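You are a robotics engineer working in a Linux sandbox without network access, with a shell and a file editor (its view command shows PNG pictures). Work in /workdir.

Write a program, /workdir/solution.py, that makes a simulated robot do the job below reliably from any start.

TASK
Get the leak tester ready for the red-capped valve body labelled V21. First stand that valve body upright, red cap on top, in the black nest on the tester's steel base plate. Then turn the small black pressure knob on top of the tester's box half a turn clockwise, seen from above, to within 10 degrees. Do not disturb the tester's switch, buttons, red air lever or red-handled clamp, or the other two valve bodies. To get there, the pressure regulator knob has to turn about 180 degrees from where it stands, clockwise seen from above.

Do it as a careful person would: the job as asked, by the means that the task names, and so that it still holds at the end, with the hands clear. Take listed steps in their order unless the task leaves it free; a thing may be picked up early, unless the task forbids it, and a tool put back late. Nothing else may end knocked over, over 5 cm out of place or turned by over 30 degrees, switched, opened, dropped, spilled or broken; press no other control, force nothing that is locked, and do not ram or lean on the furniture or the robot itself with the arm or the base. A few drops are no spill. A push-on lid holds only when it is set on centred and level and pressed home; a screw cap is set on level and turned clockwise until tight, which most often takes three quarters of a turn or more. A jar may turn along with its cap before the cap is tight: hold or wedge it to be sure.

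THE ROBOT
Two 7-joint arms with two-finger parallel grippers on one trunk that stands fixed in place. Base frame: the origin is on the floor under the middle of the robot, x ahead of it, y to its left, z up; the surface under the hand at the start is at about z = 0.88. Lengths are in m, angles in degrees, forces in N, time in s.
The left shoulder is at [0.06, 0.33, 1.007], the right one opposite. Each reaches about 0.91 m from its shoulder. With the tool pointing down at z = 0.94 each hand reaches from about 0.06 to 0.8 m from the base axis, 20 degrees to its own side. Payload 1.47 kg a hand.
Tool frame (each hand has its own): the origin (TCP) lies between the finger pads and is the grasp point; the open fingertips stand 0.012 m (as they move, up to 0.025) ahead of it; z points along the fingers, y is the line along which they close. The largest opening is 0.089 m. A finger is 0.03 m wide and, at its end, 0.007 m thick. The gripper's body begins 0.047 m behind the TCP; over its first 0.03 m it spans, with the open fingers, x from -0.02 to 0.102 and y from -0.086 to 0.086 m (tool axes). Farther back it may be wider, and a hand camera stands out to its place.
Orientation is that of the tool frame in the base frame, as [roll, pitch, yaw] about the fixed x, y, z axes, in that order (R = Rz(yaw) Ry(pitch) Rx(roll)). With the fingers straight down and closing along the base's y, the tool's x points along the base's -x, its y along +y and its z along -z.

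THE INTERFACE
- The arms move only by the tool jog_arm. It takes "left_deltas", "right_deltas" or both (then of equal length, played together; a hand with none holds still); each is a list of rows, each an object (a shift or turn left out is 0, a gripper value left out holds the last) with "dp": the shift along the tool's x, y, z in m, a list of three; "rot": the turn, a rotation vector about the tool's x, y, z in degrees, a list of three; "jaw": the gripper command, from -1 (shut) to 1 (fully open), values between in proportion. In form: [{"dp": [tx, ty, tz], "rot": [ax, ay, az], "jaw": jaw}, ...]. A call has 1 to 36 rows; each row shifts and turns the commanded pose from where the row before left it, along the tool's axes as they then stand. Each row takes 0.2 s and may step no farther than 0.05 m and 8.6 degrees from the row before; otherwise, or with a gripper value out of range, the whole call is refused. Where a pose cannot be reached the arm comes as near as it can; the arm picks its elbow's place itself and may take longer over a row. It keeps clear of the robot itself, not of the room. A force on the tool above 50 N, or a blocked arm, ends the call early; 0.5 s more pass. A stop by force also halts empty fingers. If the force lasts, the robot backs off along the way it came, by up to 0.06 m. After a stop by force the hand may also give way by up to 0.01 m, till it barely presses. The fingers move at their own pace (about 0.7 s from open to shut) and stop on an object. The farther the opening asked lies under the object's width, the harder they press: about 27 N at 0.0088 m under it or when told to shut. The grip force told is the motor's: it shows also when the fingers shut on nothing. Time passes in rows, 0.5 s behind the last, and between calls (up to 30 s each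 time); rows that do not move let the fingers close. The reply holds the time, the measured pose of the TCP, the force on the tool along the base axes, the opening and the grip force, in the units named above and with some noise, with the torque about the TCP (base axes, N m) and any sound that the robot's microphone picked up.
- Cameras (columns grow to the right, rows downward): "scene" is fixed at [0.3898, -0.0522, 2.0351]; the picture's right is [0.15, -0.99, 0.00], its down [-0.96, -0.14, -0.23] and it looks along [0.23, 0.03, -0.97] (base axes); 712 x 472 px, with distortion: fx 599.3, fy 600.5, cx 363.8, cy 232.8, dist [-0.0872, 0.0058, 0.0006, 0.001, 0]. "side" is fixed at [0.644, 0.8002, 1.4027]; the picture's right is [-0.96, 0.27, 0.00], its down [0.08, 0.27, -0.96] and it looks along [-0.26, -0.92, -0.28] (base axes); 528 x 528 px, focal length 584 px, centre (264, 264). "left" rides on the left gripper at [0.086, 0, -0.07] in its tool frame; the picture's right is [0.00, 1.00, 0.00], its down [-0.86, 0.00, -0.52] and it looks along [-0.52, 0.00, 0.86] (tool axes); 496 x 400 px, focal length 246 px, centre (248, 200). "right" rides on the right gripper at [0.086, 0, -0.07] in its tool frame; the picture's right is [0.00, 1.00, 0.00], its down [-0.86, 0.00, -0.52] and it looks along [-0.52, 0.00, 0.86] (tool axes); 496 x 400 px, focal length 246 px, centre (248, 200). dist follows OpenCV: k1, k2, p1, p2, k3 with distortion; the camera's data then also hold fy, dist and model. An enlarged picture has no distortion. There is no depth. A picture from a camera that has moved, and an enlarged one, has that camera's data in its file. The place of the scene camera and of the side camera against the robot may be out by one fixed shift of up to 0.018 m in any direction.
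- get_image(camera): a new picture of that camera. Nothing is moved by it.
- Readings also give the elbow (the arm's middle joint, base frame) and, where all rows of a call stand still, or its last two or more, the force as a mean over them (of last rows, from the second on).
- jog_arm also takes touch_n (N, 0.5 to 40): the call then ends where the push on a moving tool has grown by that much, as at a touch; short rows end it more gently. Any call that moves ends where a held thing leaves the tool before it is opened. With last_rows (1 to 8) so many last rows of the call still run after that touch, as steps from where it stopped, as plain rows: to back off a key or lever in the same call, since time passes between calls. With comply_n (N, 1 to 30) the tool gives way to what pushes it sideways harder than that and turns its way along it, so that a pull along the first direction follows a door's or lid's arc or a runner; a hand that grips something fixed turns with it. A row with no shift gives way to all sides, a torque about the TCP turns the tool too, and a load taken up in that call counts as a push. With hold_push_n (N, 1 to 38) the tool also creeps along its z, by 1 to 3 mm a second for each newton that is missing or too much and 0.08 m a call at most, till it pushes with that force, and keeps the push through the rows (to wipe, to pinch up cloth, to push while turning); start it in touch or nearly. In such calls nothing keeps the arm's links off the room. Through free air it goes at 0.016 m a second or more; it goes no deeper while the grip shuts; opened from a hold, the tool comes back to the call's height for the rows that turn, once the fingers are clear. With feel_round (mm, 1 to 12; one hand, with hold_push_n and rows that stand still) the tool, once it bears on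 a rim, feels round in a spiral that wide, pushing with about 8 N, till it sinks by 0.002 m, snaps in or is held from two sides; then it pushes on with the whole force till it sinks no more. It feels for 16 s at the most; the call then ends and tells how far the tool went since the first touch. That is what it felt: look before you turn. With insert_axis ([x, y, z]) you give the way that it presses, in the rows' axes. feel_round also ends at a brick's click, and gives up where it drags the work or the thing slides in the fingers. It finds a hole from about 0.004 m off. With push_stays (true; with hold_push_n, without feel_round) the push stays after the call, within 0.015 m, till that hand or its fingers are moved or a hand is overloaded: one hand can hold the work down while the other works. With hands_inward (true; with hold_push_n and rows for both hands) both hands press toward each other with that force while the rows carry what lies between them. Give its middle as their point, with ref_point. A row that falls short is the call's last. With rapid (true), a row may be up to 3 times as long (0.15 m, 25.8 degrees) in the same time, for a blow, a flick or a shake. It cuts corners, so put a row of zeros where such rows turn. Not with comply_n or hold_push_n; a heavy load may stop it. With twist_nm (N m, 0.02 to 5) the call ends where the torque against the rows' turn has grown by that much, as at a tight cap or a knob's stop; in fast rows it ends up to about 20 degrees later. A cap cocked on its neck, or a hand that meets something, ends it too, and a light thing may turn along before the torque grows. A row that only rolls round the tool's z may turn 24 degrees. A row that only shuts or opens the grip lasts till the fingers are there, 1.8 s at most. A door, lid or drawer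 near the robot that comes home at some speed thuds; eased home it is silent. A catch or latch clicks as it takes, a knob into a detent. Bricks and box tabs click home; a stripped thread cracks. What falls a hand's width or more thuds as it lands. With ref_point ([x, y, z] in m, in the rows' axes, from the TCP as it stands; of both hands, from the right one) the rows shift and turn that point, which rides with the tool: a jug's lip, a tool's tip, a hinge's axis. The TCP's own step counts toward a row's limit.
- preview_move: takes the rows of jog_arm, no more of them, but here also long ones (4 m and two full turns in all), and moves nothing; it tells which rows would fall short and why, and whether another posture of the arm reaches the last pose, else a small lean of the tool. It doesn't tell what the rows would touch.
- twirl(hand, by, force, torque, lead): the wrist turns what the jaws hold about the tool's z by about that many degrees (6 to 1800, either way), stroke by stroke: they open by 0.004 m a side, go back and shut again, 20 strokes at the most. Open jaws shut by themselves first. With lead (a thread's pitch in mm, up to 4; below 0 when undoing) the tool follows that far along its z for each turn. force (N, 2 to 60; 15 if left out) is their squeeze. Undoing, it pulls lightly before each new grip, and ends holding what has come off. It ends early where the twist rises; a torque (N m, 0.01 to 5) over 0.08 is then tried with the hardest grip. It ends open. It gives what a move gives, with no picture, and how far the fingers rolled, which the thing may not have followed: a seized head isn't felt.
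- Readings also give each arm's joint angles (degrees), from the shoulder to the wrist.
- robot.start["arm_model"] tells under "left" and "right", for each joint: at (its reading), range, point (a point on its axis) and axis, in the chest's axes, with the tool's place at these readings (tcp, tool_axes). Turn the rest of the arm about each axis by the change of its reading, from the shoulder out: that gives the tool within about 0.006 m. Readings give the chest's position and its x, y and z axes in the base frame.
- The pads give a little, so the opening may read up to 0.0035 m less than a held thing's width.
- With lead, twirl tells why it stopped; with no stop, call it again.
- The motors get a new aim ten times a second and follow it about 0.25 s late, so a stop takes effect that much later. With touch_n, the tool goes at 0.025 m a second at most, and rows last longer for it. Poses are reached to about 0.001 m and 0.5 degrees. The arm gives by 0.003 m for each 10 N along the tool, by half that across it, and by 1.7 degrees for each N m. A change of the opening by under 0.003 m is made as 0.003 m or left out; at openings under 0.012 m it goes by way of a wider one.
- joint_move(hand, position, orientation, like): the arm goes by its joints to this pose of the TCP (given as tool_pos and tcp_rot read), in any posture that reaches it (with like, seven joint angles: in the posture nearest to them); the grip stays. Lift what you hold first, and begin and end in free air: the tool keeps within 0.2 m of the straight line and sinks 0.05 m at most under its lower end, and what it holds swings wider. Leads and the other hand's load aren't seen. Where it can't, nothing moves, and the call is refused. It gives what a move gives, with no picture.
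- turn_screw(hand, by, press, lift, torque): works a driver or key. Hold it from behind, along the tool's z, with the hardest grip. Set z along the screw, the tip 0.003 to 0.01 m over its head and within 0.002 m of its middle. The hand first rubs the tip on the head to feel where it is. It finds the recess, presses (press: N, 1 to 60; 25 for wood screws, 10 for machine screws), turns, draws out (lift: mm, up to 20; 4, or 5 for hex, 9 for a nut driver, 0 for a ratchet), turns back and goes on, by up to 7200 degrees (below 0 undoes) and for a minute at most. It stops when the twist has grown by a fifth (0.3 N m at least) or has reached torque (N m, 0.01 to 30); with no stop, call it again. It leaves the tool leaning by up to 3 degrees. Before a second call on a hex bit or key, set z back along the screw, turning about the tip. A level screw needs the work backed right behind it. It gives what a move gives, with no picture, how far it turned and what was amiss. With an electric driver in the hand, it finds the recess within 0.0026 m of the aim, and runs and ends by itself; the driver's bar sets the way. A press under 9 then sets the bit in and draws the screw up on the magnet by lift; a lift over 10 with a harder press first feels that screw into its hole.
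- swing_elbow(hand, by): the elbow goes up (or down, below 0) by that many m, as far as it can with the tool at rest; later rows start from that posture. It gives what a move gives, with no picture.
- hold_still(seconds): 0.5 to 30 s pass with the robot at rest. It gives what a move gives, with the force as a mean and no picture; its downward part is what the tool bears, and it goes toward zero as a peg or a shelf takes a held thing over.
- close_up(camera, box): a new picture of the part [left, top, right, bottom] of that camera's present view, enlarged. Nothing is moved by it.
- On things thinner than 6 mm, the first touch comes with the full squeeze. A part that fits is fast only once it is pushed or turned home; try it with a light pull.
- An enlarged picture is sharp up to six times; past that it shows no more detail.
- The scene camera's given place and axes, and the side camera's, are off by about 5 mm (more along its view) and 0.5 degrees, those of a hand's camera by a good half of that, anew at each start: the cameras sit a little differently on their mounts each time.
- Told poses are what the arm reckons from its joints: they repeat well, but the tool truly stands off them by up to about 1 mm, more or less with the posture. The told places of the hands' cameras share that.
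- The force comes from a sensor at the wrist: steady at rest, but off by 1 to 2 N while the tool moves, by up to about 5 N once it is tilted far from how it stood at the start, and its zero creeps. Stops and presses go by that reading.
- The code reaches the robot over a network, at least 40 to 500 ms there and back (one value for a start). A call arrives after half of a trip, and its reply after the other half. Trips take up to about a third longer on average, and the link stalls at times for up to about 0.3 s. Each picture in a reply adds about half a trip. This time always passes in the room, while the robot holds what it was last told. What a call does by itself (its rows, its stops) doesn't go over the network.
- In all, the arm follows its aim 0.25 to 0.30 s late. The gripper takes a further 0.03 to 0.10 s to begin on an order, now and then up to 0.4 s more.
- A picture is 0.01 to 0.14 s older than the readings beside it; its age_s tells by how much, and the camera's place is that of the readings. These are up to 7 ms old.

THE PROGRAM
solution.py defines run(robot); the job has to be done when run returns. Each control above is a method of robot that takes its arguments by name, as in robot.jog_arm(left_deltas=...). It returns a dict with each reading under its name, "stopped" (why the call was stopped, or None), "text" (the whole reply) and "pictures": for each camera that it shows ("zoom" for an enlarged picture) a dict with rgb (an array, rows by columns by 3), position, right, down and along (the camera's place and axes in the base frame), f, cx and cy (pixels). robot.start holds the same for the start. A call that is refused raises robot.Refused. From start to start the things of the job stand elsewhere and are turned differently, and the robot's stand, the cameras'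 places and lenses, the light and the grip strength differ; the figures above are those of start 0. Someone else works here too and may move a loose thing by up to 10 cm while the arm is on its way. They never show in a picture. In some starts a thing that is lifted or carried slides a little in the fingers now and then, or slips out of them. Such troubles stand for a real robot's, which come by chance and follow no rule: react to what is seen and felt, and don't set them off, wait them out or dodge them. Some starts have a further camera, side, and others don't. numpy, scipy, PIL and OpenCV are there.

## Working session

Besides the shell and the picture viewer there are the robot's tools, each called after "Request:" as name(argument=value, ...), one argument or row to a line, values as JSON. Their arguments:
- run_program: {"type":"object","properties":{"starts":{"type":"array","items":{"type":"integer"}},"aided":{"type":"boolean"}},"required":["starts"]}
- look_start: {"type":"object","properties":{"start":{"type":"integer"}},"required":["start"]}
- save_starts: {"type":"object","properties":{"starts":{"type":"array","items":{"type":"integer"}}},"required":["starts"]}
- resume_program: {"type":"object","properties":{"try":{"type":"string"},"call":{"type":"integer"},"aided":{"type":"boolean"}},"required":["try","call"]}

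Start 0 reads:
t: 0.0
left_tool_pos: [0.3077, 0.0902, 1.3263]
left_tcp_rot: [-179.8, 0.0, -179.9]
left_wrist_force: [0.0, 0.0, 0.0]
left_moment: [0.0, 0.0, 0.0]
left_finger_gap: 0.0887
left_finger_force: 0.0
left_joint angles: [26.2, -1.4, 17.0, 53.4, 0.7, 127.8, -136.3]
left_elbow: [0.092, 0.2969, 1.3011]
right_tool_pos: [0.2805, -0.1551, 1.3255]
right_tcp_rot: [-179.9, 0.1, -180.0]
right_wrist_force: [0.0, 0.0, 0.0]
right_moment: [0.0, 0.0, 0.0]
right_finger_gap: 0.0887
right_finger_force: 0.1
right_joint angles: [37.5, -14.2, 0.7, 67.1, 0.0, 127.1, -141.8]
right_elbow: [0.0431, -0.3419, 1.304]
chest position: [-0.0002, -0.0, 1.007]
chest axes: [[1.0, -0.0002, 0.0], [0.0002, 1.0, 0.0], [0.0, 0.0, 1.0]]
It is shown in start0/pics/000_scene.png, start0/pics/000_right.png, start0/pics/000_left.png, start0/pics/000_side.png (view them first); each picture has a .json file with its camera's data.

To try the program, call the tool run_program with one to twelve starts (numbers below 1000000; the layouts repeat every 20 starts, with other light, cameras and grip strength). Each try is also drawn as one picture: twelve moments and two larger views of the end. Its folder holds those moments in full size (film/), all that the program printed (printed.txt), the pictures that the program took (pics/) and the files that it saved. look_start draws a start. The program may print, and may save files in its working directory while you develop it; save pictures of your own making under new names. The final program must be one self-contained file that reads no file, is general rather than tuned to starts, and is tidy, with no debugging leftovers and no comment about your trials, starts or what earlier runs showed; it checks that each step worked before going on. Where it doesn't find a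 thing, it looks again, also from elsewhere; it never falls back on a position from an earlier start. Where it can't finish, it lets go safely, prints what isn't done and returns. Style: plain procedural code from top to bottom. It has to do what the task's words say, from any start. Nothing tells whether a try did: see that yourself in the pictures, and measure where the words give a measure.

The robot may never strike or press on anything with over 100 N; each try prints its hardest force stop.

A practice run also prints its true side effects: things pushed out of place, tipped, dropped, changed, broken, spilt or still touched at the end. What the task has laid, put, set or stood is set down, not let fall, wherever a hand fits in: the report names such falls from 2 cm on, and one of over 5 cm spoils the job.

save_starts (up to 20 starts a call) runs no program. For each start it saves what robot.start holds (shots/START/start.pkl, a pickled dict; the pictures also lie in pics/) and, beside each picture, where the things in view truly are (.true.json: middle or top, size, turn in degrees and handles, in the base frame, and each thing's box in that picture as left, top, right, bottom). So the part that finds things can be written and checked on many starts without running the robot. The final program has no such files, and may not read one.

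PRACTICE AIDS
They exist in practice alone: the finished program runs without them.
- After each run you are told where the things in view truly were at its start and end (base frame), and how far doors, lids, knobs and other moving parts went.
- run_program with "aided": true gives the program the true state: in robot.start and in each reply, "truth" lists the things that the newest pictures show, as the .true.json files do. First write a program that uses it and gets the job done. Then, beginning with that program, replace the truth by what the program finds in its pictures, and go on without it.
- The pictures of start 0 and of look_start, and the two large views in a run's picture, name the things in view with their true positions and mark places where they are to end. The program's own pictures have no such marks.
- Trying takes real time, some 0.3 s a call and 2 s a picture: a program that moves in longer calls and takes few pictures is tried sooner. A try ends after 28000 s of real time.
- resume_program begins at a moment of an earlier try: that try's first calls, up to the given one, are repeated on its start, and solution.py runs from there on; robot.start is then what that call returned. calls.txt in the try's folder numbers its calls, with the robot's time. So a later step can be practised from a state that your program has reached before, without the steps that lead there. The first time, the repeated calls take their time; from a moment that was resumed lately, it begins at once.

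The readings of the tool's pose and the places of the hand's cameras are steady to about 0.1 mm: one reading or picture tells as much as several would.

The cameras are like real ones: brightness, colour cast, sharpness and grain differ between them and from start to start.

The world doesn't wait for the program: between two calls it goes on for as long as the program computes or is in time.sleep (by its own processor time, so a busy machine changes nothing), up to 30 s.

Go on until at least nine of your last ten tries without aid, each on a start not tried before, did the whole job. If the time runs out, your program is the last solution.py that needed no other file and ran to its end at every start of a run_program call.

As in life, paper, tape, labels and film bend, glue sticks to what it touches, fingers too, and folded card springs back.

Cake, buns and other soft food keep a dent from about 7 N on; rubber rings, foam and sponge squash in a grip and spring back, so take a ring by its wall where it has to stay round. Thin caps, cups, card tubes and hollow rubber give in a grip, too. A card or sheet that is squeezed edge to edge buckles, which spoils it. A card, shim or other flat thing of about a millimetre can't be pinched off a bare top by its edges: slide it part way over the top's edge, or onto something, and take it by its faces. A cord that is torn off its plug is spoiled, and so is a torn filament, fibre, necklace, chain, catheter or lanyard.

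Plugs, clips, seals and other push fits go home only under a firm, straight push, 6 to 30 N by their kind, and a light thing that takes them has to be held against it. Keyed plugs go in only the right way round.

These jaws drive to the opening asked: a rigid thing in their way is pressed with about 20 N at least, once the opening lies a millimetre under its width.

```bash
cd /workdir; ls -laR . | head -50; cat start0/pics/*.json; nproc; python3 -V
```

```text
.:
total 16
drwxr-xr-x  4 agent agent 4096 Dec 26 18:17 .
drwxr-xr-x 22 root  root  4096 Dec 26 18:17 ..
drwxr-xr-x  2 agent agent 4096 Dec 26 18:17 pics
drwxr-xr-x  3 agent agent 4096 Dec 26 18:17 start0

./pics:
total 8
drwxr-xr-x 2 agent agent 4096 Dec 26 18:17 .
drwxr-xr-x 4 agent agent 4096 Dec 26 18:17 ..

./start0:
total 12
drwxr-xr-x 3 agent agent 4096 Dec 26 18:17 .
drwxr-xr-x 4 agent agent 4096 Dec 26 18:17 ..
drwxr-xr-x 2 agent agent 4096 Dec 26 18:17 pics

./start0/pics:
total 1360
drwxr-xr-x 2 agent agent   4096 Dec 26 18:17 .
drwxr-xr-x 3 agent agent   4096 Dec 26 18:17 ..
-rw-r--r-- 1 agent agent    194 Jan  1  1970 000_left.json
-rw-r--r-- 1 agent agent 302693 Jan  1  1970 000_left.png
-rw-r--r-- 1 agent agent    197 Jan  1  1970 000_right.json
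-rw-r--r-- 1 agent agent 260135 Jan  1  1970 000_right.png
-rw-r--r-- 1 agent agent    275 Jan  1  1970 000_scene.json
-rw-r--r-- 1 agent agent 448555 Jan  1  1970 000_scene.png
-rw-r--r-- 1 agent agent    194 Jan  1  1970 000_side.json
-rw-r--r-- 1 agent agent 352087 Jan  1  1970 000_side.png
{"position": [0.2221, 0.0901, 1.3962], "right": [0.0006, 1.0, -0.0031], "down": [0.8557, 0.001, 0.5174], "along": [0.5173, -0.003, -0.8557], "f": 245.9, "cx": 248.0, "cy": 200.0, "age_s": 0.108}{"position": [0.1936, -0.1548, 1.3956], "right": [0.0023, 1.0, -0.002], "down": [0.8555, -0.0009, 0.5178], "along": [0.5178, -0.0029, -0.8555], "f": 245.9, "cx": 248.0, "cy": 200.0, "age_s": 0.116}{"position": [0.3898, -0.0522, 2.0351], "right": [0.1491, -0.9888, 0.0], "down": [-0.9615, -0.145, -0.2335], "along": [0.2309, 0.0348, -0.9724], "f": 599.3, "cx": 363.8, "cy": 232.8, "fy": 600.5, "dist": [-0.0872, 0.0058, 0.0006, 0.001, 0], "model": "radial", "age_s": 0.099}{"position": [0.644, 0.8002, 1.4027], "right": [-0.9626, 0.2709, 0.0], "down": [0.0763, 0.271, -0.9596], "along": [-0.26, -0.9237, -0.2815], "f": 583.6, "cx": 264.0, "cy": 264.0, "age_s": 0.094}2
Python 3.13.15
```

View /workdir/start0/pics/000_scene.png

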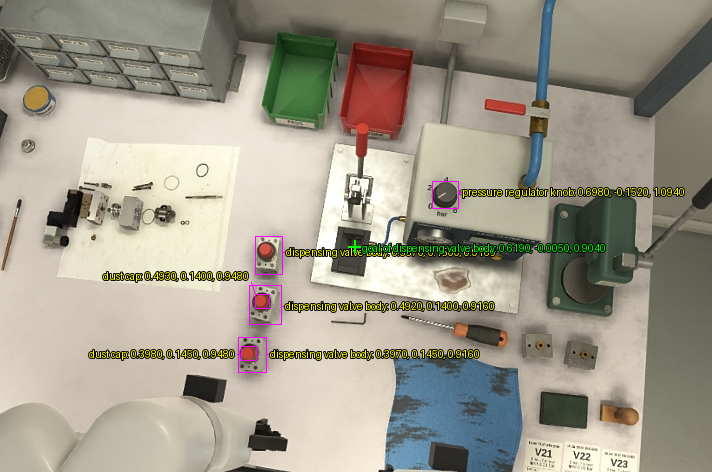

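View /workdir/start0/pics/000_right.png

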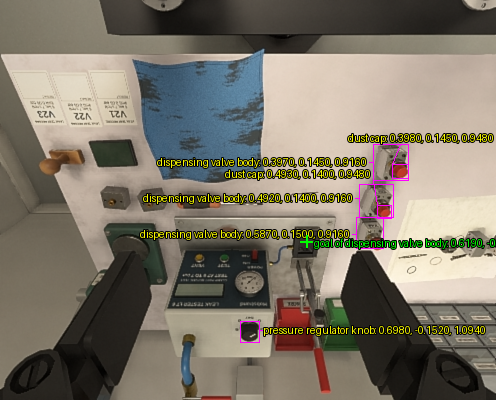

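View /workdir/start0/pics/000_left.png

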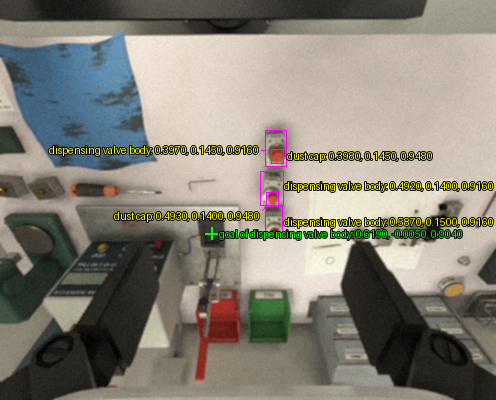

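View /workdir/start0/pics/000_side.png

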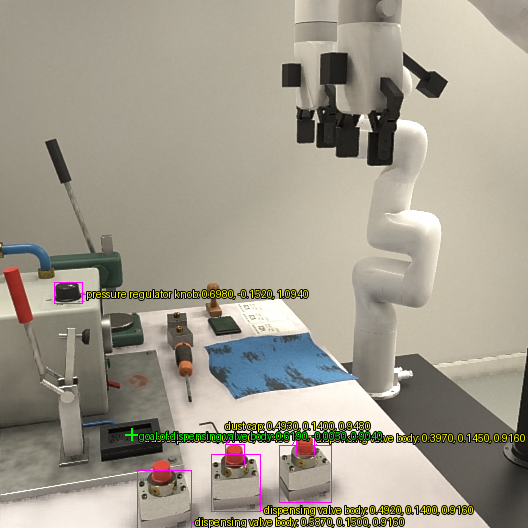

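Request:
save_starts(
  starts=[0,1,2,3,4,5,6,7,8,9,10,11,12,13,14,15,16,17,18,19],
)

```text
shots/0: start.pkl, pics/000_scene.true.json, pics/000_right.true.json, pics/000_left.true.json, pics/000_side.true.json
shots/1: start.pkl, pics/000_scene.true.json, pics/000_right.true.json, pics/000_left.true.json, pics/000_side.true.json
shots/2: start.pkl, pics/000_scene.true.json, pics/000_right.true.json, pics/000_left.true.json, pics/000_side.true.json
shots/3: start.pkl, pics/000_scene.true.json, pics/000_right.true.json, pics/000_left.true.json, pics/000_side.true.json
shots/4: start.pkl, pics/000_scene.true.json, pics/000_right.true.json, pics/000_left.true.json, pics/000_side.true.json
shots/5: start.pkl, pics/000_scene.true.json, pics/000_right.true.json, pics/000_left.true.json, pics/000_side.true.json
shots/6: start.pkl, pics/000_scene.true.json, pics/000_right.true.json, pics/000_left.true.json, pics/000_side.true.json
shots/7: start.pkl, pics/000_scene.true.json, pics/000_right.true.json, pics/000_left.true.json, pics/000_side.true.json
shots/8: start.pkl, pics/000_scene.true.json, pics/000_right.true.json, pics/000_left.true.json, pics/000_side.true.json
shots/9: start.pkl, pics/000_scene.true.json, pics/000_right.true.json, pics/000_left.true.json, pics/000_side.true.json
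shots/10: start.pkl, pics/000_scene.true.json, pics/000_right.true.json, pics/000_left.true.json, pics/000_side.true.json
shots/11: start.pkl, pics/000_scene.true.json, pics/000_right.true.json, pics/000_left.true.json, pics/000_side.true.json
shots/12: start.pkl, pics/000_scene.true.json, pics/000_right.true.json, pics/000_left.true.json, pics/000_side.true.json
shots/13: start.pkl, pics/000_scene.true.json, pics/000_right.true.json, pics/000_left.true.json, pics/000_side.true.json
shots/14: start.pkl, pics/000_scene.true.json, pics/000_right.true.json, pics/000_left.true.json, pics/000_side.true.json
shots/15: start.pkl, pics/000_scene.true.json, pics/000_right.true.json, pics/000_left.true.json, pics/000_side.true.json
shots/16: start.pkl, pics/000_scene.true.json, pics/000_right.true.json, pics/000_left.true.json, pics/000_side.true.json
shots/17: start.pkl, pics/000_scene.true.json, pics/000_right.true.json, pics/000_left.true.json, pics/000_side.true.json
shots/18: start.pkl, pics/000_scene.true.json, pics/000_right.true.json, pics/000_left.true.json, pics/000_side.true.json
shots/19: start.pkl, pics/000_scene.true.json, pics/000_right.true.json, pics/000_left.true.json, pics/000_side.true.json
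```

```bash
cd /workdir; ls shots/0 shots/0/pics; cat shots/0/pics/000_scene.true.json; echo; python3 -c "
import pickle
s=pickle.load(open('shots/0/start.pkl','rb'))
for k,v in s.items():
    if k=='pictures':
        for c,p in v.items(): print(c,{a:(b if a!='rgb' else b.shape) for a,b in p.items()})
    else: print(k,':',v)
"; pip list 2>/dev/null; fc-list | head -30
```

```text
shots/0:
pics
start.pkl

shots/0/pics:
000_left.json
000_left.png
000_left.true.json
000_right.json
000_right.png
000_right.true.json
000_scene.json
000_scene.png
000_scene.true.json
000_side.json
000_side.png
000_side.true.json
{"time_s": 0.0, "things": [{"name": "dispensing valve body", "centre": [0.397, 0.145, 0.916], "size": [0.038, 0.061, 0.071], "yaw": -86.0, "tilt": 0, "foot_top_z": [0.88, 0.951], "box": [238, 337, 266, 372]}, {"name": "leak tester nest", "top": [0.619, -0.005, 0.904], "size": [0.04, 0.063], "yaw": -90.0}, {"name": "pressure regulator knob", "centre": [0.698, -0.152, 1.094], "handles": [[0.698, -0.152, 1.096]], "moves": "turns", "axis": [0.0, 0.0, -1.0], "pivot": [0.698, -0.152, 1.082], "now": 0.0, "shut_open": [0.0, 270.0], "box": [432, 181, 458, 208]}, {"name": "dispensing valve body", "centre": [0.492, 0.14, 0.916], "size": [0.038, 0.061, 0.071], "yaw": -97.0, "tilt": 0, "foot_top_z": [0.88, 0.951], "box": [249, 285, 281, 324]}, {"name": "dispensing valve body", "centre": [0.587, 0.15, 0.916], "size": [0.038, 0.061, 0.071], "yaw": -87.0, "tilt": 0, "foot_top_z": [0.88, 0.951], "box": [255, 236, 282, 274]}, {"name": "dust cap", "centre": [0.398, 0.145, 0.948], "size": [0.023, 0.023, 0.016], "yaw": -86.0, "tilt": 0, "foot_top_z": [0.94, 0.956], "box": [241, 346, 256, 360]}, {"name": "dust cap", "centre": [0.493, 0.14, 0.948], "size": [0.023, 0.023, 0.016], "yaw": -97.0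, "tilt": 0, "foot_top_z": [0.94, 0.956], "box": [255, 294, 269, 308]}]}
stopped : None
text : t: 0.0
left_tool_pos: [0.3077, 0.0902, 1.3263]
left_tcp_rot: [-179.8, 0.0, -179.9]
left_wrist_force: [0.0, 0.0, 0.0]
left_moment: [0.0, 0.0, 0.0]
left_finger_gap: 0.0887
left_finger_force: 0.0
left_joint angles: [26.2, -1.4, 17.0, 53.4, 0.7, 127.8, -136.3]
left_elbow: [0.092, 0.2969, 1.3011]
right_tool_pos: [0.2805, -0.1551, 1.3255]
right_tcp_rot: [-179.9, 0.1, -180.0]
right_wrist_force: [0.0, 0.0, 0.0]
right_moment: [0.0, 0.0, 0.0]
right_finger_gap: 0.0887
right_finger_force: 0.1
right_joint angles: [37.5, -14.2, 0.7, 67.1, 0.0, 127.1, -141.8]
right_elbow: [0.0431, -0.3419, 1.304]
chest position: [-0.0002, -0.0, 1.007]
chest axes: [[1.0, -0.0002, 0.0], [0.0002, 1.0, 0.0], [0.0, 0.0, 1.0]]
t : 0.0
left_tool_pos : [0.3077, 0.0902, 1.3263]
left_tcp_rot : [-179.8, 0.0, -179.9]
left_wrist_force : [0.0, 0.0, 0.0]
left_moment : [0.0, 0.0, 0.0]
left_finger_gap : 0.0887
left_finger_force : 0.0
left_joint angles : [26.2, -1.4, 17.0, 53.4, 0.7, 127.8, -136.3]
left_elbow : [0.092, 0.2969, 1.3011]
right_tool_pos : [0.2805, -0.1551, 1.3255]
right_tcp_rot : [-179.9, 0.1, -180.0]
right_wrist_force : [0.0, 0.0, 0.0]
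right_moment : [0.0, 0.0, 0.0]
right_finger_gap : 0.0887
right_finger_force : 0.1
right_joint angles : [37.5, -14.2, 0.7, 67.1, 0.0, 127.1, -141.8]
right_elbow : [0.0431, -0.3419, 1.304]
chest position : [-0.0002, -0.0, 1.007]
chest axes : [[1.0, -0.0002, 0.0], [0.0002, 1.0, 0.0], [0.0, 0.0, 1.0]]
scene {'position': array([ 0.3898, -0.0522,  2.0351]), 'right': array([ 0.1491, -0.9888,  0.    ]), 'down': array([-0.9615, -0.145 , -0.2335]), 'along': array([ 0.2309,  0.0348, -0.9724]), 'f': 599.3, 'cx': 363.8, 'cy': 232.8, 'fy': 600.5, 'dist': array([-0.0872,  0.0058,  0.0006,  0.001 ,  0.    ]), 'model': 'radial', 'age_s': 0.099, 'rgb': (472, 712, 3)}
right {'position': array([ 0.1936, -0.1548,  1.3956]), 'right': array([ 0.0023,  1.    , -0.002 ]), 'down': array([ 0.8555, -0.0009,  0.5178]), 'along': array([ 0.5178, -0.0029, -0.8555]), 'f': 245.9, 'cx': 248.0, 'cy': 200.0, 'age_s': 0.116, 'rgb': (400, 496, 3)}
left {'position': array([0.2221, 0.0901, 1.3962]), 'right': array([ 6.0e-04,  1.0e+00, -3.1e-03]), 'down': array([0.8557, 0.001 , 0.5174]), 'along': array([ 0.5173, -0.003 , -0.8557]), 'f': 245.9, 'cx': 248.0, 'cy': 200.0, 'age_s': 0.108, 'rgb': (400, 496, 3)}
side {'position': array([0.644 , 0.8002, 1.4027]), 'right': array([-0.9626,  0.2709,  0.    ]), 'down': array([ 0.0763,  0.271 , -0.9596]), 'along': array([-0.26  , -0.9237, -0.2815]), 'f': 583.6, 'cx': 264.0, 'cy': 264.0, 'age_s': 0.094, 'rgb': (528, 528, 3)}
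arm_model : {'left': {'at': [26.18, -1.43, 17.03, 53.43, 0.69, 127.76, -136.28], 'range': [[-175.0, 175.0], [-116.0, 118.0], [-175.0, 175.0], [-3.0, 181.0], [-175.0, 175.0], [-95.0, 178.0], [-175.0, 175.0]], 'point': [[0.06, 0.33, 0.0], [0.06, 0.33, 0.0], [0.0534, 0.3332, 0.2929], [0.0917, 0.2973, 0.2942], [0.2525, 0.1435, 0.5658], [0.2525, 0.1435, 0.5658], [0.3076, 0.0907, 0.4691]], 'axis': [[0.0, 0.0, -1.0], [0.4411, 0.8974, 0.0], [0.0224, -0.011, -0.9997], [0.6845, 0.729, 0.0073], [-0.5719, 0.5432, -0.6148], [0.69, 0.7239, -0.0022], [-0.0007, 0.0038, 1.0]], 'slides': [False, False, False, False, False, False, False], 'tcp': [0.3077, 0.0902, 0.3193], 'tool_axes': [[-1.0, -0.0017, -0.0007], [-0.0017, 1.0, -0.0038], [0.0007, -0.0038, -1.0]]}, 'right': {'at': [37.5, -14.17, 0.69, 67.07, 0.02, 127.14, -141.8], 'range': [[-175.0, 175.0], [-116.0, 118.0], [-175.0, 175.0], [-3.0, 181.0], [-175.0, 175.0], [-95.0, 178.0], [-175.0, 175.0]], 'point': [[0.06, -0.33, 0.0], [0.06, -0.33, 0.0], [0.0031, -0.3737, 0.2841], [0.0431, -0.3422, 0.2969], [0.2206, -0.2016, 0.5654], [0.2206, -0.2016, 0.5654], [0.2804, -0.1549, 0.4683]], 'axis': [[0.0, 0.0, 1.0], [-0.6088, 0.7933, 0.0], [-0.1942, -0.149, 0.9696], [-0.618, 0.7862, -0.003], [0.6259, 0.4943, 0.6032], [-0.6182, 0.786, -0.0026], [0.0011, -0.0025, -1.0]], 'slides': [False, False, False, False, False, False, False], 'tcp': [0.2806, -0.1553, 0.3185], 'tool_axes': [[-1.0, 0.0003, -0.0011], [0.0003, 1.0, -0.0025], [0.0011, -0.0025, -1.0]]}}bash: fc-list: command not found
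```

```bash
cd /workdir; mkdir -p w; cat > w/mont.py <<'E'
import sys,cv2,numpy as np
def mont(files,out,cols,scale=1.0,labels=None):
    ims=[cv2.imread(f) if isinstance(f,str) else f for f in files]
    ims=[cv2.resize(i,None,fx=scale,fy=scale,interpolation=cv2.INTER_AREA if scale<1 else cv2.INTER_CUBIC) for i in ims]
    h=max(i.shape[0] for i in ims);w=max(i.shape[1] for i in ims)
    rows=(len(ims)+cols-1)//cols
    M=np.zeros((rows*h,cols*w,3),np.uint8)
    for k,i in enumerate(ims):
        if i.ndim==2: i=cv2.cvtColor(i,cv2.COLOR_GRAY2BGR)
        r,c=divmod(k,cols);M[r*h:r*h+i.shape[0],c*w:c*w+i.shape[1]]=i
        if labels: cv2.putText(M,str(labels[k]),(c*w+3,r*h+16),0,0.55,(0,255,255),2)
    cv2.imwrite(out,M)
if __name__=='__main__':
    mont(sys.argv[4:],sys.argv[1],int(sys.argv[2]),float(sys.argv[3]))
E
python3 -c "
import sys;sys.path.insert(0,'w')
from mont import mont
for a in range(0,20,6):
    r=list(range(a,min(a+6,20)))
    mont([f'shots/{i}/pics/000_scene.png' for i in r],f'w/sc{a}.png',2,1.0,r)
"
```

```text
(no output)
```

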